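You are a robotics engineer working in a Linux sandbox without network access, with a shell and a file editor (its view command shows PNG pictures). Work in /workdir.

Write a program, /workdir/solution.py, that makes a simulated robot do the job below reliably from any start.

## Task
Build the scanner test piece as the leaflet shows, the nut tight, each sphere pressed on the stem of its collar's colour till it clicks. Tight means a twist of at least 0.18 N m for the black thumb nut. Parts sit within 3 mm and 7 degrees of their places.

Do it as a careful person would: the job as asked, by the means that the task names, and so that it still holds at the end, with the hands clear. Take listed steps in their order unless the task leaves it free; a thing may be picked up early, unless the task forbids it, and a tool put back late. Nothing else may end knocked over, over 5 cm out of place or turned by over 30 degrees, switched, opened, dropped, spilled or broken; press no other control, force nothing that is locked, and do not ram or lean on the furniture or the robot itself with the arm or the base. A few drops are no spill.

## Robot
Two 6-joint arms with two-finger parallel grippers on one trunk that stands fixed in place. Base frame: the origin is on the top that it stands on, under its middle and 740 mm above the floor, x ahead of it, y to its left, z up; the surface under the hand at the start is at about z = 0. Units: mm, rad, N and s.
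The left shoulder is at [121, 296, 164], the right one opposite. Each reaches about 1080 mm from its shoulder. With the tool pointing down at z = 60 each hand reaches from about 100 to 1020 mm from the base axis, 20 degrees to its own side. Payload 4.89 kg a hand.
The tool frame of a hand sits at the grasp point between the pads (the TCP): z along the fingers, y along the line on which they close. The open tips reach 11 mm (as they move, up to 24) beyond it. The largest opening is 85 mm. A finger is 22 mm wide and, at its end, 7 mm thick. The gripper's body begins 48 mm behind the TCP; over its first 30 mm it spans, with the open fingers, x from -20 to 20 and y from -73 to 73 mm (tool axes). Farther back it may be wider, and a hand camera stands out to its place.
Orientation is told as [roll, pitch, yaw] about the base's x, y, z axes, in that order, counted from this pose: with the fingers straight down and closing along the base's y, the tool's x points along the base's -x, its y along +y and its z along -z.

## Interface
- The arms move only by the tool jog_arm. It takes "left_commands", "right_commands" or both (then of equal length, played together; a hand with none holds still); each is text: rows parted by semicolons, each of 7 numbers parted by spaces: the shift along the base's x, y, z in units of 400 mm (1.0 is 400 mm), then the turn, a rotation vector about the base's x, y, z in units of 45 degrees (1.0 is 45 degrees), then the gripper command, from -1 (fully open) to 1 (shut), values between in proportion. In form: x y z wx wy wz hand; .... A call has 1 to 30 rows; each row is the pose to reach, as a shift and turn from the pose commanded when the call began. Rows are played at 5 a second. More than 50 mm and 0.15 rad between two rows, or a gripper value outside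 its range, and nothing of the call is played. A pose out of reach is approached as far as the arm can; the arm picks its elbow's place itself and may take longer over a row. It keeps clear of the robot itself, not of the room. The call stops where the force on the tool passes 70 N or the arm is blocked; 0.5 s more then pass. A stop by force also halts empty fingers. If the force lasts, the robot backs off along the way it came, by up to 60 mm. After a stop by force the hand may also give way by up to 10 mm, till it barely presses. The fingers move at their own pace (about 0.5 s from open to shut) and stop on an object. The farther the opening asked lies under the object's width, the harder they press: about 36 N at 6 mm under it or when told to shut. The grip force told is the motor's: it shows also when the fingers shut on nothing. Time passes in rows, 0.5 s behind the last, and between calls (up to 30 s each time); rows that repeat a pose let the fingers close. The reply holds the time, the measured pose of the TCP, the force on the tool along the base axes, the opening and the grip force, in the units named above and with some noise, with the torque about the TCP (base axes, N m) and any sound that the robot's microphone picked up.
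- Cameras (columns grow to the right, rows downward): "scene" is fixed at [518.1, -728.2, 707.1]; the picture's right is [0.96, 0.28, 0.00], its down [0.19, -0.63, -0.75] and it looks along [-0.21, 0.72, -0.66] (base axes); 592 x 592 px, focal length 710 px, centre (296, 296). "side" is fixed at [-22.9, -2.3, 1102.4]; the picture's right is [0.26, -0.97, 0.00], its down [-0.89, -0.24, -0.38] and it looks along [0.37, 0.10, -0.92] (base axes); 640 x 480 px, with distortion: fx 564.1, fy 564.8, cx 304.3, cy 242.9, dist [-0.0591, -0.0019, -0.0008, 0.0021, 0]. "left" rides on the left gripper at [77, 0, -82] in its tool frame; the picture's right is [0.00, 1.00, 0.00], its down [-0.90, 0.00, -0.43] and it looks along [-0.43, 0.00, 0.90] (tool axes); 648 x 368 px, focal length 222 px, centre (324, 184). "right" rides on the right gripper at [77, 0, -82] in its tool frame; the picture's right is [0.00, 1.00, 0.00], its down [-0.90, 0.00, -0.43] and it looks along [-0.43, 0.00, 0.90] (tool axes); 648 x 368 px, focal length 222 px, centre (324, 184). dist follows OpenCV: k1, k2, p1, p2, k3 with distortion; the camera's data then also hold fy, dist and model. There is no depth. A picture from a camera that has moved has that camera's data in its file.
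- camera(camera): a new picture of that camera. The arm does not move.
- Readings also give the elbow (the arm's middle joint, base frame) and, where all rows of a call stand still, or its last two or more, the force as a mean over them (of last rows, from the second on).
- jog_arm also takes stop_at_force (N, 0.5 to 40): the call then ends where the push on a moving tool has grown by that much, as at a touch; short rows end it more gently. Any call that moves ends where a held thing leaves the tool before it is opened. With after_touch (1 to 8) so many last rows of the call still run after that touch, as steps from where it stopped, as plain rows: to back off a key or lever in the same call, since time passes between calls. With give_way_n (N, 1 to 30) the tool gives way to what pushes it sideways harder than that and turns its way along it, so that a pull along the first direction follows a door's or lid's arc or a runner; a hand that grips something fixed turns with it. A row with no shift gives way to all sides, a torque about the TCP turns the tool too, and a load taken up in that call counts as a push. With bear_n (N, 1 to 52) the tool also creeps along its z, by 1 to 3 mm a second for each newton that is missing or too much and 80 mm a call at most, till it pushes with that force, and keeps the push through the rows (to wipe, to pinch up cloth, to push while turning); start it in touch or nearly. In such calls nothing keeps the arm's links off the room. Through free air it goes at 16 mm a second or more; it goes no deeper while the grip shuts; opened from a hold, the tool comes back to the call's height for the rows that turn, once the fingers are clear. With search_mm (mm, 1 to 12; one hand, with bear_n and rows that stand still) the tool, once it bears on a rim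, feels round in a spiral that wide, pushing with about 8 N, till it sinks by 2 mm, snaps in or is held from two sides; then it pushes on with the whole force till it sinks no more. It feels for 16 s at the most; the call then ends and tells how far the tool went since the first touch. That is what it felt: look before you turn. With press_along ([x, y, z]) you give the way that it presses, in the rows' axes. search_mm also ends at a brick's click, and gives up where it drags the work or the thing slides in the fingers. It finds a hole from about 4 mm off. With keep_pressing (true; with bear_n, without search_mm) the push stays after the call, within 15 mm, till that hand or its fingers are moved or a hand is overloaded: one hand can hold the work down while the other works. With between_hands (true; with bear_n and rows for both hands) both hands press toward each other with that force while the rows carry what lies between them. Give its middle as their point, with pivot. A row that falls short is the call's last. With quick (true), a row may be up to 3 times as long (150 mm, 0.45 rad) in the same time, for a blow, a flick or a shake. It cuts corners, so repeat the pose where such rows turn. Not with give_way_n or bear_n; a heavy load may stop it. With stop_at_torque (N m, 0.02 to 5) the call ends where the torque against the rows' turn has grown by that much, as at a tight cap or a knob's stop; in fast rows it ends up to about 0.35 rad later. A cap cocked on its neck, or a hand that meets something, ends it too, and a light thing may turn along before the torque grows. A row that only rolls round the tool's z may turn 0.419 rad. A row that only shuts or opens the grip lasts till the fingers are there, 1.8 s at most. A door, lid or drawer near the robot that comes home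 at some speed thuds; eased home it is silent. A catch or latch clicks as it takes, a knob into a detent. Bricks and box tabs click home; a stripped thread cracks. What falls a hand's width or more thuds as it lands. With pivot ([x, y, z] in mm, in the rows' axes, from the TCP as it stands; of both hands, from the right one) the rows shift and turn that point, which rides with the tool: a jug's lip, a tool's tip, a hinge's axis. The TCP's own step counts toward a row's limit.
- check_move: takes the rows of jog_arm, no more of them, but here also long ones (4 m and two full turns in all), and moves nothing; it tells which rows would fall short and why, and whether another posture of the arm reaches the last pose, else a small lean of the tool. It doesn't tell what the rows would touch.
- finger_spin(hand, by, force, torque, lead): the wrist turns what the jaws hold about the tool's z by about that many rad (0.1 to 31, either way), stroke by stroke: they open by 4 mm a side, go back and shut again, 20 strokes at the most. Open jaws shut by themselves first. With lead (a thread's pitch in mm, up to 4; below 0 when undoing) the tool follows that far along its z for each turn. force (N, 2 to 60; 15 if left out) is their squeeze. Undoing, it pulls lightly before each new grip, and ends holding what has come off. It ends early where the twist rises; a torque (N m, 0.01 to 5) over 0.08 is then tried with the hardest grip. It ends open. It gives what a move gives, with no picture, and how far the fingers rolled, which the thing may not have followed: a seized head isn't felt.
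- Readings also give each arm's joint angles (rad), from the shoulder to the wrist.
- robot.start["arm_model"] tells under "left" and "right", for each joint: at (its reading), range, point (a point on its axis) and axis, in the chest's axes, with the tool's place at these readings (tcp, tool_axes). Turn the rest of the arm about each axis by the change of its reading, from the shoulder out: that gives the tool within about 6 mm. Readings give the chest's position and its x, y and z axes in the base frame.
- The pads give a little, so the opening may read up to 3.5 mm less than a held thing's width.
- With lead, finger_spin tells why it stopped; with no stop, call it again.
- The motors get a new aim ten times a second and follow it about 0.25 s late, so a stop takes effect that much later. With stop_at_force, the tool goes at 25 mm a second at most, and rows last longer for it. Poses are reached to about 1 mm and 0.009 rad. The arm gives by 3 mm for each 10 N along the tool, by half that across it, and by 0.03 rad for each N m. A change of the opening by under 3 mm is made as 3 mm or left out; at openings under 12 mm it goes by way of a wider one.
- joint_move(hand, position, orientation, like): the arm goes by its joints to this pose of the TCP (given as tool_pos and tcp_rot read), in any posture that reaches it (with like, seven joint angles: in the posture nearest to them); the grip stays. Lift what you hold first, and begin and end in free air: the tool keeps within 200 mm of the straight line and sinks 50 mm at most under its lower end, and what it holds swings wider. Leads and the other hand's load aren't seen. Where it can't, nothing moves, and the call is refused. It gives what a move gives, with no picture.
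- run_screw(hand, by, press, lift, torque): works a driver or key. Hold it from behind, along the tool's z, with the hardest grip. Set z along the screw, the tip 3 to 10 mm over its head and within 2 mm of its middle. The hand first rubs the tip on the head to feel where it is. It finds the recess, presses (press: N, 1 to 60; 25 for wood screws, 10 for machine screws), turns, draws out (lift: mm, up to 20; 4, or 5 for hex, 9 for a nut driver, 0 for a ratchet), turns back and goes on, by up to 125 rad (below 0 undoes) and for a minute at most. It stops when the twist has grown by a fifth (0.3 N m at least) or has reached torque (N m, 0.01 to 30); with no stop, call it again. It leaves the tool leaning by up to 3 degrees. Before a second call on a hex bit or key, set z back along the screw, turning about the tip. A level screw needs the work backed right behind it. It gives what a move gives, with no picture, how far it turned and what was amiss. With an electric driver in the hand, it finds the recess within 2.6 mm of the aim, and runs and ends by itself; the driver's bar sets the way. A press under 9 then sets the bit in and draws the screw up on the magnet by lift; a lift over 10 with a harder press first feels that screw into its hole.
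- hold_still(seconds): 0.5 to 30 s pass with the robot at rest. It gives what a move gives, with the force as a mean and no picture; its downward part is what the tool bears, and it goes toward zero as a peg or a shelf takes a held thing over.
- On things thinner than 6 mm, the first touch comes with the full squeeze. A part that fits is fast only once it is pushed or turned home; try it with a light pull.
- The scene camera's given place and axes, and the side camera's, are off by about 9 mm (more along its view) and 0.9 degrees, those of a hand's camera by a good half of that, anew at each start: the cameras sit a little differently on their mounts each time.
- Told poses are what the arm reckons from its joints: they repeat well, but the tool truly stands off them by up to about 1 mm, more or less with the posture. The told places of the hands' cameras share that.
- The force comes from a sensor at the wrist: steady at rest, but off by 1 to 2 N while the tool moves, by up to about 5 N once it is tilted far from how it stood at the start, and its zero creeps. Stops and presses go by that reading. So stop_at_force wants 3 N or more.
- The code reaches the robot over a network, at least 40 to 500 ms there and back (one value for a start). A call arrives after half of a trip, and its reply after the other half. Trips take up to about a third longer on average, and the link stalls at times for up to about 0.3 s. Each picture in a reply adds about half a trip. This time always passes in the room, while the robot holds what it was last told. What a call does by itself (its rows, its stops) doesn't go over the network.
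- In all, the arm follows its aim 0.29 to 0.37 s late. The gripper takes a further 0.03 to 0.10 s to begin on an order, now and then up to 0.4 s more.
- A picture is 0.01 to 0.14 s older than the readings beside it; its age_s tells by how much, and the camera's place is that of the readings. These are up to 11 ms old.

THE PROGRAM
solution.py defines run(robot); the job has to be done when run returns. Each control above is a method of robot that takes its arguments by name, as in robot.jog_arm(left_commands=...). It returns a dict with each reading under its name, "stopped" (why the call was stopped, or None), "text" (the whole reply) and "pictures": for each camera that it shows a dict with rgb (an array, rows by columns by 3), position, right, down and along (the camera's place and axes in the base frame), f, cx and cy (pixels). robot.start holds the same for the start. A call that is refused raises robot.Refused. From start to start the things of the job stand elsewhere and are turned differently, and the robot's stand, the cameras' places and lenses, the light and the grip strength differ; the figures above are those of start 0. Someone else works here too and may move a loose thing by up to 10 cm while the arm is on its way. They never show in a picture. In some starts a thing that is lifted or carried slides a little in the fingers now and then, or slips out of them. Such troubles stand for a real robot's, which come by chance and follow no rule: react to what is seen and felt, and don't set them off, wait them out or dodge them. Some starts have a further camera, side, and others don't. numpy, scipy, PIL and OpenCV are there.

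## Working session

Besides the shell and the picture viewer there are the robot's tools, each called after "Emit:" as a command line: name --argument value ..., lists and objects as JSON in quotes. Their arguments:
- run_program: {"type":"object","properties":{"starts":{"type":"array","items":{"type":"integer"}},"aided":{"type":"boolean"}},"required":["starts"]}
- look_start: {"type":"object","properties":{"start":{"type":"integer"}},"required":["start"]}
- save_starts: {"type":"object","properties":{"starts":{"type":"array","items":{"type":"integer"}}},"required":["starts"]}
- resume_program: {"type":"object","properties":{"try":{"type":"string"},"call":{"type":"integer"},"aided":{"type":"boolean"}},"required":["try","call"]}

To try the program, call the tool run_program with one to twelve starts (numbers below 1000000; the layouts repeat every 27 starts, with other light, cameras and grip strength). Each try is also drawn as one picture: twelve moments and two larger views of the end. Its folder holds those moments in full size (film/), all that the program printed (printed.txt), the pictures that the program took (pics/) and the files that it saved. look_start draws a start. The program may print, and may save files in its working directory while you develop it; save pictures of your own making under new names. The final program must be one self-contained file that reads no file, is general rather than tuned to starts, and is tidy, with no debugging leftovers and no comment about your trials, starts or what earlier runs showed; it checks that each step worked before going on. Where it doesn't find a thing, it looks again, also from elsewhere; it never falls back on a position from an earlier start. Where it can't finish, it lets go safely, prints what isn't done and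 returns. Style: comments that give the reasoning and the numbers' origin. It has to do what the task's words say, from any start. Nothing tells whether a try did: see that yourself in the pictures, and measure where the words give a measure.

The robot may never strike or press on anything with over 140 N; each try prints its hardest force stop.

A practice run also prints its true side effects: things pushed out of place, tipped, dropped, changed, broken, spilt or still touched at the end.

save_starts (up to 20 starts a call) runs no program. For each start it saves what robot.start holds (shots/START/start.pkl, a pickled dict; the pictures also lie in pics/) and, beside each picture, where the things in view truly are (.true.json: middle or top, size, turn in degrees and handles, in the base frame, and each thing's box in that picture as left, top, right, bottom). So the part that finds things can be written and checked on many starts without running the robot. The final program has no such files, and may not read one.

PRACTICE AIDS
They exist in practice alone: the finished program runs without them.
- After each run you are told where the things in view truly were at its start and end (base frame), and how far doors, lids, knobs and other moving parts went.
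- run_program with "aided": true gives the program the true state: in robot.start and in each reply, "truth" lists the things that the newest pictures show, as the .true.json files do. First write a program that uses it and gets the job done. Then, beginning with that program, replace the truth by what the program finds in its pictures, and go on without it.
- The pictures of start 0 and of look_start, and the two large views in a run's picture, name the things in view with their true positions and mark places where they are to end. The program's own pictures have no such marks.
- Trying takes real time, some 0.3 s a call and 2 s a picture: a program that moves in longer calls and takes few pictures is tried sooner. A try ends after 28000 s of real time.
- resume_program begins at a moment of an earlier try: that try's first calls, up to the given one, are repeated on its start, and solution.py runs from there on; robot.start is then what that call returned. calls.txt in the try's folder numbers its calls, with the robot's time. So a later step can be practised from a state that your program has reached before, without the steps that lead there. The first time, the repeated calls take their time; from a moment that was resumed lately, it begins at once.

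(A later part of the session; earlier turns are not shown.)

```bash
cd /workdir; cat src/60_job.py | sed -n 1,330p
```

```text
# ------------------------------------------------------- moving and looking

SIDES = {'left': 1, 'right': -1}
PARK = (340, 430, 300)        # where the left hand waits; the right one mirrors it
PARK_AHEAD = (530, 290, 300)  # or here, to let the other hand reach in close to this arm's foot
# Where the left camera surveys from, as x, y, z, yaw and pitch; the right one mirrors it.
# They show the base from all round and at several rolls, as the calibration needs.
SURVEY = [(330, 400, 290, 0, 0), (330, 350, 280, 45, 0), (330, 130, 290, 0, 0), (330, -20, 270, -90, 0),
          (280, 60, 270, 90, 10), (210, 170, 290, 0, 25), (250, 390, 290, 0, 25), (400, 350, 280, -45, 25)]
SEARCH_SPOTS = flat_grid((150, 320, 480), (-480, -300, -110, 110, 300, 480), 15).reshape(-1, 3)
# The least likeness of a true part in a poor light; look-alikes stay under it.
LIKE = {'plate': 0.47, 'nut': 0.37, 'cone': 0.45, 'stem': 0.4, 'sphere': 0.3}
FAINT = 0.6   # this share of it will do where the part is expected, or is yet to be seen close up


class Scene:
    """The things on the table, and how the hands go and look for them."""

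    def __init__(self, robot):
        self.robot = robot
        self.arms = {hand: Arm(robot, hand) for hand in SIDES}
        self.room = Room(self.arms)
        self.base, self.parts = make_base(), make_parts()
        self.boards = [make_board(False), make_board(True)]

    @property
    def things(self):
        return [thing for thing in self.room.things if thing.pose is not None]

    @property
    def placed_parts(self):
        return [part for part in self.parts if part.pose is not None]

    def park(self, arm, spot=PARK):
        pose = frame(DOWN, np.multiply(spot, (1, SIDES[arm.hand], 1)))
        if length(arm.aim[:3, 3] - pose[:3, 3]) > 10:
            self.room.go(arm, pose)

    def take_turn(self, arm):
        """Only one arm works at a time; the other waits out of its way."""
        self.park(self.room.other(arm))
        return arm

    def arms_for(self, place):
        """The arm on that side first."""
        return sorted(self.arms.values(), key=lambda arm: -SIDES[arm.hand] * place[1])

    def snap(self, arm):
        if arm.load:
            arm.load[0].pose = arm.tool @ arm.load[1]
        picture = self.robot.camera(camera=arm.hand)['pictures'][arm.hand]
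        return View(arm, picture, links(arm.hand, arm.joints)[1][:5] + self.room.other(arm).rods() + TRUNK)

    def look(self, target, back=85, arm=None, **wishes):
        """A picture of the target from the best place that this arm, or either, gets to."""
        for arm in [arm] if arm else self.arms_for(target):
            for pose in itertools.islice(lookouts(self.room, self.take_turn(arm), target, back, **wishes), 3):
                with contextlib.suppress(Trouble):
                    self.room.go(arm, pose)
                    return self.snap(arm)
        raise Trouble('no place to look from')

    def close_ups(self, part):
        views, axis = [], part.pose[:3, 2] if part.kind in ('stem', 'sphere') else None
        for _ in range(2):
            views.append(self.look(part.place, earlier=views, axis=axis, skip=(part,)))
        return views

    def mind_unseen(self):
        """Keeps the arms above any part whose place is not known."""
        heights = [BOARD_TOP + np.ptp(part.skin[:, 2]) + 8 for part in self.parts if part.pose is None]
        self.room.unseen = Thing('unseen', [Block(250, 700, 0, max(heights))], shift(450 * X)) if heights else None

    def tour(self, rise):
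        """Pictures from the survey's places, or so far over them; finds the base and calibrates on it."""
        views = []
        for hand, side in SIDES.items():
            arm = self.take_turn(self.arms[hand])
            for x, y, z, yaw, pitch in SURVEY:
                rotation = turn(np.radians(side * yaw) * Z) @ turn(np.radians(pitch) * Y) @ DOWN
                self.room.go(arm, frame(rotation, (x, side * y, z + rise) - rotation @ CAMERA[:3, 3]), 85)
                views.append(self.snap(arm))
            arm.mount, arm.cast = np.eye(4), colour_cast(views[-len(SURVEY):])
        for view in views:
            view.develop()
        rough = find_base(views)
        for arm in self.arms.values():
            self.base.pose = calibrate(self.base_views(arm, views, rough), rough)
        return views

    def base_views(self, arm, views, rough):
        """This arm's pictures, and more of the base if it stands so far to the other side that few show it."""
        own = [view for view in views if view.arm is arm]
        for _ in range(5):
            showing = [view for view in own if len(dots_seen(view, rough, 16)[0]) >= 4]
            note('showing', arm.hand, len(showing))  #dev
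            if len(showing) >= 4:
                break
            with contextlib.suppress(Trouble):
                own.append(self.look(rough[:3, 3], 170, arm, earlier=showing + own[len(SURVEY):]))
        return own

    def survey(self):
        """Finds the room and all that is in it."""
        # Till they are seen, the walls and the leaflet are taken to be as near as they can be.
        leaflet = make_leaflet(360)
        leaflet.pose = shift(425 * X) @ LEAFLET_LEAN
        self.room.walls, self.room.things = np.array([645.0, 580.0]), [leaflet]
        self.mind_unseen()
        for arm in self.arms.values():
            arm.line(shift(max(320 - arm.aim[2, 3], 0) * Z) @ arm.aim, in_air=True)
        try:
            views = self.tour(0)
        except Trouble as trouble:
            print(f'Once more: {trouble}.')
            views = self.tour(30)
        self.room.walls, leaflet = find_walls(views), make_leaflet()
        leaflet.pose = find_leaflet(views, self.room.walls[0])
        for board, side in zip(self.boards, (-1, 1)):
            board.pose = find_board(board, views, side)
        self.room.things = [self.base, leaflet, *self.boards, *self.parts]
        # A plate's shape fits a smaller plate better than a larger one, so the small ones are claimed first.
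        for part in sorted(self.parts, key=lambda part: part.width if part.kind == 'plate' else np.inf):
            part.last_seen = self.boards[part.kind in ('stem', 'sphere')].place
            self.recognise(part, views, LIKE[part.kind])
        for part in self.parts:
            if part.pose is None:
                self.inspect(part, views)
        self.mind_unseen()

    def recognise(self, part, views, least, rejected=()):
        """Tries the spots that hint at the part, and takes the best if it is alike enough."""
        part.pose, matches = None, []
        known = [thing for thing in self.things if thing not in (self.base, *self.boards)]
        for spot in clues(part, views, self.base, known)[:8]:
            score, pose = match(part, spot, views, self.base, self.things)
            # One close look may have been aimed badly, but hardly two.
            if sum(length(apply(pose, part.middle) - place) < 25 for place in rejected) < 2:
                matches.append((score, pose))
                if score > 1.15 * LIKE[part.kind]:
                    break
        if matches:
            score, pose = max(matches, key=lambda pair: pair[0])
            part.last_seen, part.pose = apply(pose, part.middle), pose if score > least else None
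        note('recognise', part.name, np.round([m[0] for m in matches], 2), part.pose is not None and where(part))  #dev

    def inspect(self, part, older=()):
        """Measures the part's pose in two close-ups, and returns them.

        If it is not where it was, it is looked for: there first, then farther and farther off.
        """
        views, rejected, balls, doubtful = [], [], [], [(0.75 * LIKE[part.kind], None, None)]
        near = (part.last_seen if part.pose is None else part.place) * (1, 1, 0) + 15 * Z
        spots = [near, near, near, *sorted(SEARCH_SPOTS, key=lambda spot: length(spot - near))]
        while spots and len(rejected) < 10:
            if part.pose is None and (views or older):
                self.recognise(part, [*older, *views], FAINT * LIKE[part.kind], rejected)
            self.mind_unseen()
            if part.pose is None:
                if part.kind == 'sphere' and (views or older) and len(balls) < 6:
                    # A ball can hide its collar from one side, but not from three.
                    new = [spot for spot in strays([*older, *views], self.things, self.room.walls)
                           if all(length(spot - ball) > 40 for ball in balls)]
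                    note('strays', new)  #dev
                    balls, spots = balls + new[:1], 3 * new[:1] + spots
                older = ()   # they may show it where it no longer is
                with contextlib.suppress(Trouble):
                    # A sphere that stands on its collar shows its colour only from the side.
                    axis = Z if part.kind == 'sphere' and len(spots) % 2 else None
                    views.append(self.look(spots.pop(0), 150, earlier=views[-2:], axis=axis))
                continue
            close, part.last_seen = self.close_ups(part), part.place
            pose = fit(part, part.pose, close, others=self.things)
            score = possible(part, pose, self.things) * likeness(part, pose, close, self.things)[0]
            anew = match(part, apply(part.pose, part.marked.middle), close, self.base, self.things)
            score, part.pose = max((score, pose), anew, key=lambda pair: pair[0])
            note('inspect', part.name, score, where(part), part.place - part.last_seen); keep('inspect', part, close)  #dev
            part.pose = rested(part, way_up(part, part.pose, close, self.things))
            if score > LIKE[part.kind]:
                return close
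            rejected.append(part.last_seen)
            doubtful.append((score, part.pose, close))
            views, part.pose = views + close, None
        # With nothing better anywhere, a near miss is the part in a poor light.
        _, part.pose, close = max(doubtful, key=lambda entry: entry[0])
        self.mind_unseen()
        if close is None:
            raise Lost(f'the {part.name} was not found')
        return close

    def base_from(self, view, guess=None):
        """The base's pose in this picture, if enough dots show. The base and its load are noted there."""
        seen = base_in(view, self.base.pose if guess is None else guess, self.placed_parts)
        if seen is not None:
            pose = level(*seen[:2, 3], 0, yaw_of(seen))
            for part in self.parts:
                if part.seated:
                    part.pose = pose @ inverse(self.base.pose) @ part.pose
            self.base.pose = pose
        return seen

    def locate_base(self, arm):
        """Looks at the base from above, and for it if it has been moved."""
        views = []
        for _ in range(4):
            views.append(self.look(self.base.place, 150, arm, earlier=views, skip=(self.base, *self.parts)))
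            if self.base_from(views[-1]) is not None:
                return
            if len(views) > 1 and self.base_from(views[-1], find_base(views)) is not None:
                self.base_from(views[-1])
                return
        raise Trouble('the base was not found')


# ----------------------------------------------------------------- the job

THREAD_PITCH, THREAD_LENGTH = 1.25, 7.5   # M8; the nut drops on the stud to this far over its seat
NUT_TWIST = 0.28                          # N m; half as much again as is asked for
SEATED = 3.5    # mm from the seat; the errors of picture and arm stay under it, and a rim is twice as high
LEANING = 14.0  # mm; a stem's 4 degrees of play in its socket move the highest ball by 9 mm
EMPTY = 3.0     # mm; fingers that are shut this far hold nothing, as no part has a place so thin
ATTEMPTS = 15   # for each part


class Job(Scene):
    """Takes each part from where it lies to its seat."""

    def holder(self):
        return next((arm for arm in self.arms.values() if arm.load), None)

    def stem_for(self, sphere):
        return next(part for part in self.parts if part.kind == 'stem' and part.colour == sphere.colour)

    def free_arms(self, part, spots):
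        """The arms in turn, each with the other one out of its way."""
        for spot, arm in itertools.product(spots, self.arms_for(part.place)):
            try:
                self.park(self.room.other(arm), spot)
            except Trouble:
                continue
            yield arm

    def plan_grasp(self, part):
        """The arm and its hold; failing one that can seat the part, one that can bring it into the open."""
        stages = [(self.base.pose @ part.seat, [PARK]), (None, [PARK, PARK_AHEAD])]
        in_vain = sum(length(tool[:3, 3] - part.place) < 40 for tool in part.shunned)
        for goal, spots in stages[1:] if in_vain % 4 == 3 else stages:   # every fourth try takes the easiest hold
            for arm in self.free_arms(part, spots):
                _, held, tool, opening = choose_hold(self.room, arm, part, goal)
                if held is not None:
                    return arm, held, tool, opening
        self.shove(part)
        raise Trouble(f'the {part.name} had to be pushed into the open')

    def shove(self, part):
        """Pushes a part that no fingers can get round, after a new look at its neighbours."""
        for other in self.placed_parts:
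            if other is not part and not other.seated and length(other.place - part.place) < 70:
                self.inspect(other)
        for arm in self.free_arms(part, [PARK, PARK_AHEAD]):
            tool, move = choose_push(self.room, arm, part)
            if tool is not None:
                part.shunned.append(tool)
                self.room.go(arm, tool @ shift(-APPROACH * Z), 0)
                if self.reach(arm, tool):
                    arm.line(shift(move) @ tool, step=3, stop_at_force=5)   # slowly, or it would roll on
                    arm.line(shift(-4 * unit(move)) @ arm.tool)
                    part.pose = shift((arm.tool[:3, 3] - tool[:3, 3]) * (1, 1, 0) - 4 * unit(move)) @ part.pose
                    note('shoved', part.name, arm.tool[:3, 3] - tool[:3, 3], arm.force)  #dev
                self.let_go(arm, 0)
                return
        raise Trouble(f'no hand can get at the {part.name}')

    def fetch(self, part, views):
        """Takes the part that these close-ups show in a hand."""
        arm, held, tool, opening = self.plan_grasp(part)
        part.shunned.append(tool)   # should it come to another try, that is made otherwise
        self.room.go(arm, tool @ shift(-APPROACH * Z), opening)
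        # The last picture counts most: it shares the arm's error with the grasp.
        view, grasp = self.snap(arm), inverse(part.pose) @ tool
        pose = fit(part, part.pose, views + [view], others=self.things, reaches=(2, 1.2, 1))
        pose = fit(part, pose, [view], (0.6, 0.6, 0.6, 0, 0, 0), others=self.things, reaches=(1.5, 1))
        score = likeness(part, pose, [view], self.things)[0]
        note('pregrasp', part.name, score, apply(pose, part.middle) - part.place, np.degrees(angle(pose[:3, 2], part.pose[:3, 2]))); keep('pregrasp', part, [view], pose)  #dev
        if score < FAINT * LIKE[part.kind]:
            raise Trouble(f'the {part.name} is no longer where it was')
        part.pose, tool = pose, pose @ grasp
        # Fingers that shut with a tip on top of something would wedge the hand against it.
        if self.reach(arm, tool) and self.shows(self.snap(arm), part) > FAINT * min(LIKE[part.kind], score):
            arm.play([arm.tool if arm.force[2] > 3 else arm.aim] * 4, 0)
        note('shut', arm.gap, arm.tool[:3, 3] - tool[:3, 3], arm.force)  #dev
        if arm.opening or not arm.grips(part):
            self.let_go(arm, opening)
            raise Trouble(f'the fingers missed the {part.name}')
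        # The fingers centre it between them, whatever the picture said.
        arm.load = part, shift((inverse(arm.tool) @ tool)[:3, 3] * (1, 0, 1)) @ held
        arm.taken_at, part.fast = tool, False
        lifted = self.reach(arm, shift(LIFT * Z) @ arm.aim, 12) and arm.grips(part)
        if not lifted and arm.gap > EMPTY:
            # It is stuck, or has slid till it hangs by a thinner place: it goes back where it was.
            arm.line(tool, step=3, stop_at_force=4)
            self.let_go(arm, opening)
            raise Trouble(f'the {part.name} did not come up well')

    def shows(self, view, part):
        """The part's likeness where it is thought to be, give or take a mm."""
        pose = fit(part, part.pose, [view], (0.6, 0.6, 0.6, 0, 0, 0), others=self.things, reaches=(1.5, 1))
        note('shows', part.name, likeness(part, pose, [view], self.things)[0], apply(pose, part.middle) - part.place); keep('shows', part, [view], pose)  #dev
        return likeness(part, pose, [view], self.things)[0]

    @staticmethod
    def reach(arm, pose, force=6):
        """Straight to a pose, stopping at a touch; whether it got there. A brush may stop it once."""
        for _ in range(2):
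            arm.line(pose, step=5, stop_at_force=force)
            if length(arm.tool[:3, 3] - pose[:3, 3]) < 2.5:
                return True
        return False

    @staticmethod
    def let_go(arm, opening):
        arm.play([arm.tool])   # takes the strain off first, or the hand would spring
        arm.fingers(opening)
        arm.load = None
        arm.line(arm.aim @ shift(-APPROACH * Z), step=15, rest=1)

    def set_aside(self, arm):
        """Puts the held part down in the open, if it can be so that a hand can then take it to its seat."""
```

```bash
cd /workdir; cat src/60_job.py | sed -n 331,640p
```

```text
        part, held = arm.load
        self.park(arm)
        places = list(itertools.islice(resting_places(self.room, self.take_turn(arm)), 12))
        if not places:
            raise Trouble(f'there is no room to put the {part.name} down')

        def handy(place):
            part.pose = place[0] @ held
            return any(choose_hold(self.room, other, part, self.base.pose @ part.seat)[1] is not None
                       for other in self.arms_for(part.place))

        tool, opening = next(filter(handy, places), places[0])
        self.room.go(arm, shift(LIFT * Z) @ tool)
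        arm.line(shift(-4 * Z) @ tool, step=3, stop_at_force=4)
        part.pose = arm.tool @ held
        note('aside', part.name, where(part), arm.tool[:3, 3] - tool[:3, 3])  #dev
        self.let_go(arm, opening)

    def measure_load(self, view):
        """Fits the held part's pose in the fingers; returns how far it has slid or pivoted there."""
        arm, (part, held) = view.arm, view.arm.load
        was = part.pose
        anchor = view.tool @ shift(apply(held, part.grip_point))
        # Flat pads leave a ball free to roll any way, all else only about their line.
        loose = 0.1 if part.kind == 'sphere' else 0.01
        spread = (1, 0.5, 1, loose, 0.05, loose)
        # It slides down between the pads: as they stand now, as they stood when they took it, or in between.
        downs = -unit(along(view.tool[2, :3], arm.taken_at[2, :3], 0.35) * (1, 0, 1)) @ view.tool[:3, :3].T
        slides = (downs[:, None] * np.arange(3, 22, 1.5)[:, None]).reshape(-1, 3)
        slide = shift(slides[np.argmax(likeness(part, was, [view], offsets=slides))])
        poses = [fit(part, move @ was, [view], spread, move @ anchor, reaches=(3, 2, 1.2, 1, 1))
                 for move in (np.eye(4), slide)]
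        # Along the line of sight, a wrong place may look up to a third better than the true one.
        scores = [likeness(part, pose, [view])[0] for pose in poses]
        score, part.pose = max(scores), poses[int(scores[1] > 1.4 * scores[0])]
        change = inverse(anchor) @ part.pose @ inverse(was) @ anchor  #dev
        note('in hand', part.name, score, change[:3, 3], np.degrees(turn_vector(change[:3, :3])), np.array(scores)); keep('hand', part, [view])  #dev
        if score < FAINT * LIKE[part.kind]:
            raise Awkward(f'the {part.name} could not be made out in the fingers')
        arm.load = part, inverse(view.tool) @ part.pose
        return length(apply(part.pose, part.skin) - apply(was, part.skin)).max()

    def seat_from(self, view, part):
        """The seat as this picture has it, or None where it shows too little."""
        base = self.base_from(view)
        if part.kind != 'sphere':
            return None if base is None else base @ part.seat
        # A stem leans a little in its socket, so a sphere is aimed at the stem itself.
        stem = self.stem_for(part)
        upright = (self.base.pose if base is None else base) @ stem.seat
        pose = fit(stem, upright, [view], (0.4, 0.4, 0.2, 0.012, 0.012, 0), upright, self.things, (3, 2, 1.2, 1))
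        score, seat = likeness(stem, pose, [view], self.things)[0], inverse(stem.seat) @ part.seat
        note('stem', base is not None, score, (pose @ seat - upright @ seat)[:3, 3]); keep('stem', stem, [view], pose)  #dev
        return pose @ seat if score > FAINT * LIKE['stem'] else None

    def hover(self, arm):
        """Brings the held part over its seat; returns the tool's pose with it seated, and the opening."""
        part, located = arm.load[0], False
        rise = part.entry + HOVER
        for _ in range(5):
            seat = self.base.pose @ part.seat
            stances = Stances(self.room, arm, part, spun(part, seat), arm.load[1], rise)
            _, tool, opening = stances.best()
            if tool is None:
                _, tool, opening = stances.best(least=-3)   # if the part has pivoted, some of the arm's play may go
            if tool is None or not arm.grips(part):
                break
            self.room.go(arm, shift(rise * Z) @ tool)
            view = self.snap(arm)
            if self.measure_load(view) > 5:
                continue   # the hand has to stand otherwise
            pose, seen = part.pose, self.seat_from(view, part)
            if seen is None and located and part.kind == 'sphere':
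                self.stem_for(part).seated = False
                raise Trouble(f'the stem for the {part.name} was not seen in its socket')
            if seen is not None or located:
                return aligned(part, pose, seat if seen is None else seen) @ inverse(arm.load[1]), opening
            self.locate_base(arm)
            located = True
        raise Awkward(f'the {part.name} cannot be set in as it is held')

    def deliver(self, arm):
        """Carries the held part to its seat, sets it in and lets go."""
        part, snaps = arm.load[0], arm.snaps
        tool, opening = self.hover(arm)
        part.shunned.append(tool)
        play = shift((THREAD_LENGTH if part.kind == 'nut' else 0) * Z)
        arm.line(shift((part.entry + 4) * Z) @ tool, step=10)
        # A stem or the cone that is half way in drops the rest, so an unseen slide does no harm.
        over, leeway = self.lower(arm, play @ tool), part.entry / 2 if part.kind in ('stem', 'cone') else SEATED
        if over > leeway:
            # It bears on a rim: let the hand feel round for the hole.
            arm.play([arm.aim] * 2, bear_n=8, search_mm=4, press_along=[0, 0, -1])
            note('search', arm.tool[:3, 3] - tool[:3, 3], arm.force)  #dev
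            over = self.lower(arm, play @ tool)
        if not -SEATED < over <= leeway and arm.snaps == snaps:
            arm.line(shift((tool[2, 3] + part.entry + HOVER - arm.aim[2, 3]) * Z) @ arm.aim, step=10)
            raise Awkward(f'the {part.name} did not go on')
        if part.kind == 'sphere':
            # With more force than this, the ball slides in the fingers.
            part.fast = arm.snaps > snaps or self.press(arm, (16, 24))
        part.pose = play @ aligned(part, part.pose, self.base.pose @ part.seat)
        self.let_go(arm, opening)
        self.confirm(part, [self.snap(arm)])
        part.shunned.clear()

    @staticmethod
    def lower(arm, tool):
        """Lowers the hand till it bears on something; returns how far that is over this pose."""
        for force in (5, 5, 7, 9):
            arm.line(shift((tool[2, 3] - 2 * SEATED - arm.aim[2, 3]) * Z) @ arm.aim, step=2, stop_at_force=force)
            note('lower', force, arm.tool[:3, 3] - tool[:3, 3], arm.force)  #dev
            if not arm.grips(arm.load[0]):
                raise Awkward(f'the {arm.load[0].name} came out of the fingers')
            over = arm.tool[2, 3] - tool[2, 3]
            if over < (2.5 if force == 5 else SEATED):
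                break
            arm.play([arm.tool])   # goes along with a chamfer's push to the side
        return over

    @staticmethod
    def press(arm, forces):
        """Pushes straight down, harder and harder; whether a snap was heard."""
        snaps = arm.snaps
        for force in forces:
            # The arm gives 0.3 mm for each N; 3 mm more are for the snap and for slack.
            arm.line(shift(-(0.3 * force + 3) * Z) @ arm.tool, step=1, rest=1, stop_at_force=force)
            note('press', force, arm.tool[:3, 3], arm.force, arm.snaps - snaps)  #dev
            if arm.snaps > snaps:
                return True
        return False

    def on_seat(self, part, pose):
        """Whether this pose is the part's seat; a nut that is not yet tight may be anywhere on its thread."""
        local = inverse(self.base.pose @ part.seat) @ pose
        offset = apply(local, part.middle) - part.middle
        if part.kind == 'nut' and not part.fast:
            offset[2] -= np.clip(offset[2], 0, THREAD_LENGTH)
        return length(offset) < SEATED and tilt_of(local) < np.radians(10 if part.kind == 'sphere' else 7)

    def sits(self, part, views, share):
        """Whether the pictures show the part on its seat, with this share of its usual likeness."""
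        pose = fit(part, part.pose, views, (1.5, 1.5, 2, 0.1, 0.1, 0.1), others=self.things, reaches=(4, 3, 2, 1.2))
        score = likeness(part, pose, views, self.things)[0]
        note('set', part.name, len(views), score, apply(pose, part.middle) - part.place, np.degrees(tilt_of(pose))); keep('set', part, views, pose)  #dev
        return score > share * LIKE[part.kind] and self.on_seat(part, pose)

    def confirm(self, part, views):
        """Checks a part in these pictures, and in close-ups if they leave a doubt."""
        part.seated = self.sits(part, views, 0.85) or self.sits(part, self.close_ups(part), FAINT)
        if not part.seated:
            raise Trouble(f'the {part.name} is not on its seat')

    def stand_over(self, part, beyond_tips, opening=None):
        """Brings a hand upright over a seated part; returns the arm, its pose to work from, and the opening."""
        depth = tip_reach(part.width if opening is None else opening) + beyond_tips
        held = frame(DOWN, depth * Z) @ shift(-part.grip_point)
        for arm in sorted(self.arms.values(), key=lambda arm: length(arm.tool[:3, 3] - part.place)):
            stances = Stances(self.room, self.take_turn(arm), part, spun(part, part.pose), held, 0)
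            stances.cost += np.nan_to_num(abs(stances.joints[:, 5]))   # leaves the wrist room for its strokes
            _, tool, wide = stances.best()
            if tool is not None:
                grasp = inverse(part.pose) @ tool
                self.room.go(arm, tool @ shift(-APPROACH * Z), wide if opening is None else opening)
                if self.base_from(self.snap(arm)) is None:
                    self.locate_base(arm)
                    self.room.go(arm, part.pose @ grasp @ shift(-APPROACH * Z))
                return arm, part.pose @ grasp, arm.opening
        raise Trouble(f'no hand can stand over the {part.name}')

    def tighten(self, nut):
        """Spins the nut down its stud till the twist rises to what is asked."""
        arm, tool, opening = self.stand_over(nut, -9)
        home = (self.base.pose @ nut.seat @ inverse(nut.pose) @ tool)[2, 3]   # the tool's height with the nut down
        if self.reach(arm, tool):
            # The hand follows the thread down, so a nut that only spins ends this too.
            for _ in range(8):
                reply = arm.call(self.robot.finger_spin, hand=arm.hand, by=31, lead=THREAD_PITCH, torque=NUT_TWIST)
                note('spin', reply['stopped'], reply['fingers rolled'], arm.tool[:3, 3] - tool[:3, 3], arm.force)  #dev
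                nut.fast = 'torque asked for' in (reply['stopped'] or '')
                if reply['stopped'] or arm.tool[2, 3] < home - 3:
                    break
            arm.aim = arm.tool.copy()
            nut.pose = shift((0 if nut.fast else max(arm.tool[2, 3] - home, 0)) * Z) @ self.base.pose @ nut.seat
        self.let_go(arm, opening)
        self.confirm(nut, [self.snap(arm)])
        if not nut.fast:
            raise Trouble('the nut is not tight yet')

    def push_home(self, sphere):
        """Presses on top of the ball with the shut fingertips."""
        arm, tool, _ = self.stand_over(sphere, sphere.width / 2, 0)
        arm.line(shift(-3 * Z) @ tool, step=3, stop_at_force=5)
        sphere.fast = self.press(arm, (18, 26, 36))   # push fits take 30 N at the most
        self.let_go(arm, 0)
        self.confirm(sphere, [self.snap(arm)])
        if not sphere.fast:
            raise Trouble(f'the {sphere.name} did not click')

    def straighten(self, sphere):
        """Under its ball a tall stem can stay leaning in its socket; this swings both upright about its foot."""
        arm, tool, opening = self.stand_over(sphere, -9)
        foot = (self.base.pose @ self.stem_for(sphere).seat)[:3, 3]
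        upright = shift(foot) @ frame(swing(unit(sphere.place - foot), Z)) @ shift(-foot)
        if self.reach(arm, tool):
            arm.fingers(0)
            arm.line(upright @ arm.aim, step=2, rest=2, stop_at_force=8)
            note('straighten', arm.tool[:3, 3] - tool[:3, 3], arm.force, arm.gap)  #dev
            sphere.pose = self.base.pose @ sphere.seat
        self.let_go(arm, opening)
        self.confirm(sphere, self.close_ups(sphere))

    def work_on(self, part):
        """Takes a part through its steps, from wherever it was left."""
        if not part.seated and not self.holder():
            views = self.inspect(part)
            part.seated = self.on_seat(part, part.pose)
            off = length(part.place - apply(self.base.pose @ part.seat, part.middle))
            if not part.seated and part.kind == 'sphere' and part.fast and off < LEANING:
                self.straighten(part)
            elif not part.seated:
                self.fetch(part, views)
        if not part.seated:
            self.deliver(self.holder())
        if not part.done:
            (self.tighten if part.kind == 'nut' else self.push_home)(part)

    def review(self):
        """Looks the finished piece over from three sides."""
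        views = []
        for _ in range(3):
            views.append(self.look(self.base.place + 40 * Z, 150, earlier=views, skip=(self.base, *self.parts)))
            self.base_from(views[-1])
        for part in self.parts:
            if part.kind != 'plate':   # the nut holds the plates, and hides much of them
                self.confirm(part, views)

    def empty_hand(self, unless=None):
        """Puts down what a hand holds, but for this part; notes a part that has slipped out."""
        arm = self.holder()
        if arm and arm.gap <= EMPTY:
            part = arm.load[0]
            print(f'The {part.name} slipped out of the fingers.')
            part.last_seen, part.pose, arm.load = arm.tool[:3, 3], None, None
        elif arm and arm.load[0] is not unless:
            self.set_aside(arm)

    def next_part(self, attempts):
        """The first one that is not done. Stems, and spheres, go on in any order: a stubborn one lets others by."""
        undone = [part for part in self.parts if not part.done]
        if undone and undone[0].kind in ('stem', 'sphere'):
            return min((part for part in undone if part.kind == undone[0].kind), key=lambda part: attempts[part] // 3)
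        return next(iter(undone), None)

    def build(self):
        """Works on part after part, till all are done; a trouble only makes it look again."""
        attempts, awkward, last = collections.Counter(), False, None
        while True:
            part = self.next_part(attempts)
            attempts[part] += 1
            if attempts[part] > ATTEMPTS:
                raise Trouble(f'the {part.name} could not be fitted' if part else 'the piece could not be looked over')
            try:
                self.empty_hand(None if awkward else part)
                awkward = False
                if part is None:
                    return self.review()
                self.work_on(part)
            except Trouble as trouble:
                print(f'Once more: {trouble}.')
                note('TROUBLE', trouble)  #dev
                # The same trouble twice running will not go away with the hold as it is, either.
                awkward = awkward or isinstance(trouble, Awkward) or str(trouble) == last
                last = str(trouble)
                attempts[part] += 4 * isinstance(trouble, Lost)   # such a search is worth five attempts

    def stand_clear(self):
        """Puts down what is still held, and takes both hands away."""
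        with contextlib.suppress(Trouble):
            self.empty_hand()
        for arm in sorted(self.arms.values(), key=lambda arm: arm.tool[2, 3]):
            with contextlib.suppress(Trouble):
                self.park(arm)


def run(robot):
    robot = _Logged(robot)  #dev
    job = Job(robot)
    try:
        job.survey()
        job.build()
        print('The test piece is built.')
    except Trouble as trouble:
        undone = ', '.join(part.name for part in job.parts if not part.done)
        print(f'Stopped: {trouble}. Not done: {undone or "the last look at the piece"}.')
    finally:
        job.stand_clear()
```

```bash
cd /workdir; cat src/50_plan.py
```

```text
# ------------------------------------------------------------------- grips

APPROACH = 45.0      # the fingers come and go along their own line from this far
LIFT = 35.0          # clears a stem's holder, and what else is low
HOVER = 16.0         # a held part is measured this far over what takes it, as it may have slid
LEAST_ROOM = 0.8     # for the fingertips; a light touch of the table does no harm
OPEN_MIDDLE = np.array([360.0, 0.0, 0.0])   # about here both hands can lean every way


def overturned(pose):
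    """Whether a part lies on its head. With a hand that leans 45 degrees either way, righting it takes two holds."""
    return tilt_of(pose) > np.radians(150)


def holds(part, pitches):
    """Ways to hold a part, as its poses in the tool frame, and what each one risks.

    The fingers always close across the part's axis, so that they square it up.
    They may be pitched about that line, and touch it with any spot of the pads.
    """
    poses, risks = [], []
    for pitch, across, depth in itertools.product(np.radians(pitches), (0, -3, 3, -5, 5, -7, 7),
                                                  (3.5, 5, 6.5, 8, 10, 14)):
        point = NUT_BOSS * Z if part.kind == 'nut' and abs(pitch) > 2 else part.grip_point   # the near face
        held = frame(turn(pitch * Y) @ DOWN, (across, 0, tip_reach(part.width) - depth)) @ shift(-point)
        margin = min(depth, PAD_WIDTH / 2 - abs(across))   # from the pad's nearest edge
        risk = 14 / margin + 0.03 * abs(across) + abs(pitch) * (0.3 if part.kind == 'sphere' else 3)
        if part.kind == 'sphere':
            # Seen from too nearly above, the ball hides its collar.
            risk += 6 * max(1.1 - angle(apply(inverse(held), CAMERA[:3, 3]) - part.grip_point, Z), 0)
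        poses.append(held)
        risks.append(risk)
    return np.array(poses), np.array(risks)


def spun(part, pose):
    """The turns of the part about its own axis that look the same as this pose."""
    count = 4 if part.kind == 'plate' else 24
    return pose @ frame(turn(np.arange(count)[:, None] * 2 * np.pi / count * Z))


def shunning(part, tools):
    """A cost for tool poses much like those that did not work with the part."""
    corners = np.vstack(pad_corners(part.width))
    return sum(3 * (length(carried(tools, corners) - apply(tool, corners)).max(1) < 12) for tool in part.shunned)


class Stances:
    """Where a hand may stand to hold a part: for each hold, at each of the part's poses."""

    def __init__(self, room, arm, part, poses, held, rise):
        self.room, self.arm, self.part, self.rise = room, arm, part, rise
        self.tools = poses @ inverse(np.reshape(held, (-1, 1, 4, 4)))
        # A first cost, from what is quick to tell: reach, lean and the room for the pads.
        tools, corners = self.tools.reshape(-1, 4, 4), np.vstack(pad_corners(part.width))
        pads = room.ball_clearance(carried(tools, corners), np.zeros(len(corners)), (part,))
        self.joints = joints_for(arm.hand, tools)
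        cost = (0.2 * length((self.joints - arm.joints) * JOINT_WEIGHT)
                + 1.2 * angle(tools[:, :3, 2], -Z) ** 2 + 0.5 * np.maximum(4 - pads, 0) + shunning(part, tools))
        self.cost = np.where(np.isnan(cost) | (pads < LEAST_ROOM), np.inf, cost).reshape(-1, len(poses))

    def best(self, hold=0, least=LEAST_ROOM):
        """The cost, the tool's pose and the opening with which the whole arm has most room."""
        good = np.isfinite(self.cost[hold])
        tools, cost, width = self.tools[hold, good], self.cost[hold, good], self.part.width
        result = np.inf, None, None

        def room_at(poses, gap):
            return self.room.clearance(self.arm, joints_for(self.arm.hand, poses), gap, (self.part,))

        for rise in (0, self.rise, self.rise / 2):
            good = room_at(shift(rise * Z) @ tools, width) > least
            tools, cost = tools[good], cost[good]
        if not len(tools):
            return result
        # The robot's limits for nearing itself are known to a few mm only.
        cost = cost + 0.3 * np.maximum(6 - self.room.body_slack(self.arm, joints_for(self.arm.hand, tools), width), 0)
        # The camera should see the part, both from there and from where the hand comes in.
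        sight = np.vstack([along(15 * Z, CAMERA[:3, 3] - back * Z, 6)[4:] for back in (0, APPROACH)])
        unhindered = self.room.ball_clearance(carried(tools, sight), np.zeros(len(sight)), (self.part,))
        cost = cost + 0.2 * np.maximum(8 - unhindered, 0)
        for opening, extra in ((width + 14, 0), (width + 7, 1.5)):
            if result[0] > cost.min() + extra:
                way = np.min([room_at(tools @ shift(-back * Z), opening) for back in (0, APPROACH / 2, APPROACH)], 0)
                # Raised off the support, what is left is the room to the neighbours.
                aside = self.room.hand_clearance(shift(6 * Z) @ tools, opening, (self.part,))
                total = np.where(way > least, cost + extra + 0.7 * np.maximum(6.5 - aside, 0), np.inf)
                if total.min() < result[0]:
                    result = total.min(), tools[np.argmin(total)], opening
        return result


def choose_hold(room, arm, part, goal):
    """The best way to take a part that also lets the hand set it at the goal, if there is one.

    Returns the cost, the part's pose in the tool frame, the tool's pose and the opening.
    """
    most = 180 if goal is None else 90
    held, risks = holds(part, (-135, 135) if overturned(part.pose) else range(-most, most + 1, 15))
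    ends = [Stances(room, arm, part, spun(part, pose), held, rise) for pose, rise in
            ((part.pose, LIFT), (goal, part.entry + HOVER)) if pose is not None]
    bounds = risks + sum(end.cost.min(1) for end in ends)
    best = np.inf, None, None, None
    for hold in np.argsort(bounds):
        if bounds[hold] >= best[0] - 0.2:
            break
        cost, tool, opening = ends[0].best(hold)
        if np.isfinite(cost):
            cost += risks[hold] + sum(end.best(hold)[0] for end in ends[1:])
            if cost < best[0]:
                best = cost, held[hold], tool, opening
    note('hold', part.name, arm.hand, goal is not None, best[0], best[1] is not None and describe(part, *best[1:]))  #dev
    return best


def free_spots(room, part):
    """Level spots on the table or a board with room for the part, the handiest first."""
    spots = np.vstack([flat_grid(np.arange(220, 480, 20), np.arange(-520, 521, 20), floor).reshape(-1, 3)
                       for floor in (0.0, BOARD_TOP)])
    disc = np.vstack([share * (part.reach + 8) * around(12) for share in (0, 0.5, 1)])

    def distances(offsets):
        return room.distance((spots[:, None] + offsets).reshape(-1, 3), (part,), 60.0).reshape(len(spots), -1)

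    flat = (distances(disc - Z).max(1) < 0) & (distances(disc + 2 * Z).min(1) > 1.5)
    headroom = distances(disc + 25 * Z).min(1) + distances(2 * disc + 60 * Z).min(1)
    cost = length((spots - OPEN_MIDDLE) / (60, 200, 100)) - headroom / 10
    return spots[flat][np.argsort(cost[flat])]


def resting_places(room, arm):
    """Tool poses and openings for putting the held part down in the open: as it lay, or on its side if overturned."""
    (part, held), rotation = arm.load, arm.taken_at[:3, :3]
    if overturned(arm.taken_at @ held):
        rotation = min(turn(np.radians([-45 * Y, 45 * Y])) @ DOWN, key=lambda lean: tilt_of(lean @ held[:3, :3]))
    lowest = min((points @ rotation[2]).min() for points in
                 (apply(held, part.skin), np.vstack(pad_corners(part.width)) + 2 * Z))
    turns = turn(np.arange(12)[:, None] * np.pi / 6 * Z) @ rotation
    for spot in free_spots(room, part)[:40]:
        poses = frame(turns, spot - lowest * Z - turns @ apply(held, part.middle) * (1, 1, 0)) @ held
        stances = [Stances(room, arm, part, pose[None], held, LIFT).best() for pose in poses]
        for _, tool, opening in sorted(stances, key=lambda stance: stance[0]):
            if tool is not None:
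                yield tool, opening


def choose_push(room, arm, part):
    """How the shut fingertips can push a part into the open: the tool's pose behind it, and its move."""
    skin = apply(part.pose, part.skin)
    moves = around(24)[:, None] * np.arange(5, 71, 5)[:, None]
    ring = np.vstack([(part.reach + out) * around(16) + up * Z for out, up in ((6, 0), (20, 5), (35, 25))])

    def distances(points):
        return room.distance((moves[..., None, :] + points).reshape(-1, 3), (part,)).reshape(*moves.shape[:2], -1)

    # The part slides along what it only grazes.
    graze = np.maximum.accumulate(np.maximum(-distances(skin[skin[:, 2] > skin[:, 2].min() + 2]).min(2), 0), 1)
    merit = (np.mean(distances(part.place + ring) > 1, 2) - length(moves) / 700 - graze / 30
             - length((part.place + moves - OPEN_MIDDLE) / (600, 2000, np.inf)))
    merit[(graze > 3.5) | (length(moves) < 20)] = -np.inf
    rotations = pointing(np.zeros(3), 0)[:, :3, :3]
    tips = np.vstack(pad_corners(0))
    best = np.inf, None, None
    for row, scores in zip(moves, merit):
        move, way = row[np.argmax(scores)], unit(row[0])
        if not np.isfinite(scores.max()):
            continue
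        # The fingers reach 14 mm from their middle at the most.
        line = part.place - np.arange(90)[:, None] * way
        start = line[np.argmax(part.distance(line) > 17)]
        for height in (3, 6, 10):
            places = start * (1, 1, 0) - rotations[:, :, 2] * (1, 1, 0) * tip_reach(0)
            places[:, 2] = skin[:, 2].min() + height - (rotations[:, 2] @ tips.T).min(1)
            tools = frame(rotations, places)
            cost = (8 * (merit.max() - scores.max()) + 0.15 * height + 1.2 * angle(tools[:, :3, 2], -Z) ** 2
                    + 0.2 * length((joints_for(arm.hand, tools) - arm.joints) * JOINT_WEIGHT) + shunning(part, tools))
            tools, cost = tools[cost < best[0]], cost[cost < best[0]]
            ends = shift(move + 8 * way) @ tools   # 8 mm is about the gap that the fingers close first
            good = np.ones(len(tools), bool)
            for poses, skip in ([(tools @ shift(-back * Z), ()) for back in (0, APPROACH / 2, APPROACH)]
                                + [(tools + share * (ends - tools), (part,)) for share in (0.25, 0.5, 0.75, 1)]
                                + [(ends @ shift(-APPROACH * Z), (part,))]):
                good[good] = room.clearance(arm, joints_for(arm.hand, poses[good]), 0, skip) > 2
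            if good.any() and height < np.ptp(skin[:, 2]) - 4:
                best = cost[good].min(), tools[good][np.argmin(cost[good])], move + 8 * way
    note('push', part.name, arm.hand, best[0], best[2], best[1] is not None and best[1][:3, 2:].T)  #dev
    return best[1:]


def aligned(part, pose, seat):
    """The seat, turned about the part's axis so that the part at this pose has to turn least."""
    local = inverse(seat) @ pose
    yaw = yaw_of(swing(local[:3, 2], Z) @ local[:3, :3])
    return seat @ level(0, 0, 0, np.round(yaw / (np.pi / 2)) * np.pi / 2 if part.kind == 'plate' else yaw)


def pointing(target, back):
    """Tool poses that point at a target from so far back, from above and aslant, at any roll."""
    leans = [np.eye(3)] + [turn(np.radians(tilt) * axis) for tilt in (22, 44) for axis in around(8)]
    rotations = np.array([lean @ turn(roll * np.pi / 6 * Z) @ DOWN for lean in leans for roll in range(12)])
    return frame(rotations, target - back * rotations[:, :, 2])


def lookouts(room, arm, target, back, earlier=(), axis=None, skip=()):
    """Poses from which the hand's camera sees the target, the best first.

    A good one is near, close to the arm's posture, off the earlier lines of
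    sight, and side-on to the given axis.
    """
    poses = np.vstack([pointing(target, back + more) for more in (0, 60, 140)])
    joints, eyes = joints_for(arm.hand, poses), (poses @ CAMERA)[:, :3, 3]
    cost = (0.8 * length((joints - arm.joints) * JOINT_WEIGHT) + length(eyes - target) / 60
            + 2 * np.maximum(angle(eyes - target, Z) - 0.8, 0))
    for view in earlier:
        cost += 4 * np.maximum(0.8 - angle(eyes - target, view.place - target), 0)
    if axis is not None:
        cost += 4 * (unit(eyes - target) @ axis) ** 2
    order = np.argsort(cost)[:np.isfinite(cost).sum()]
    for batch in np.array_split(order, len(order) // 16 + 1):
        for k in batch[room.clearance(arm, joints[batch], arm.gap, load=arm.load) > 15]:
            if room.distance(along(target, eyes[k], 6)[3:], (*skip, room.unseen)).min() > 4:
                yield poses[k]
```

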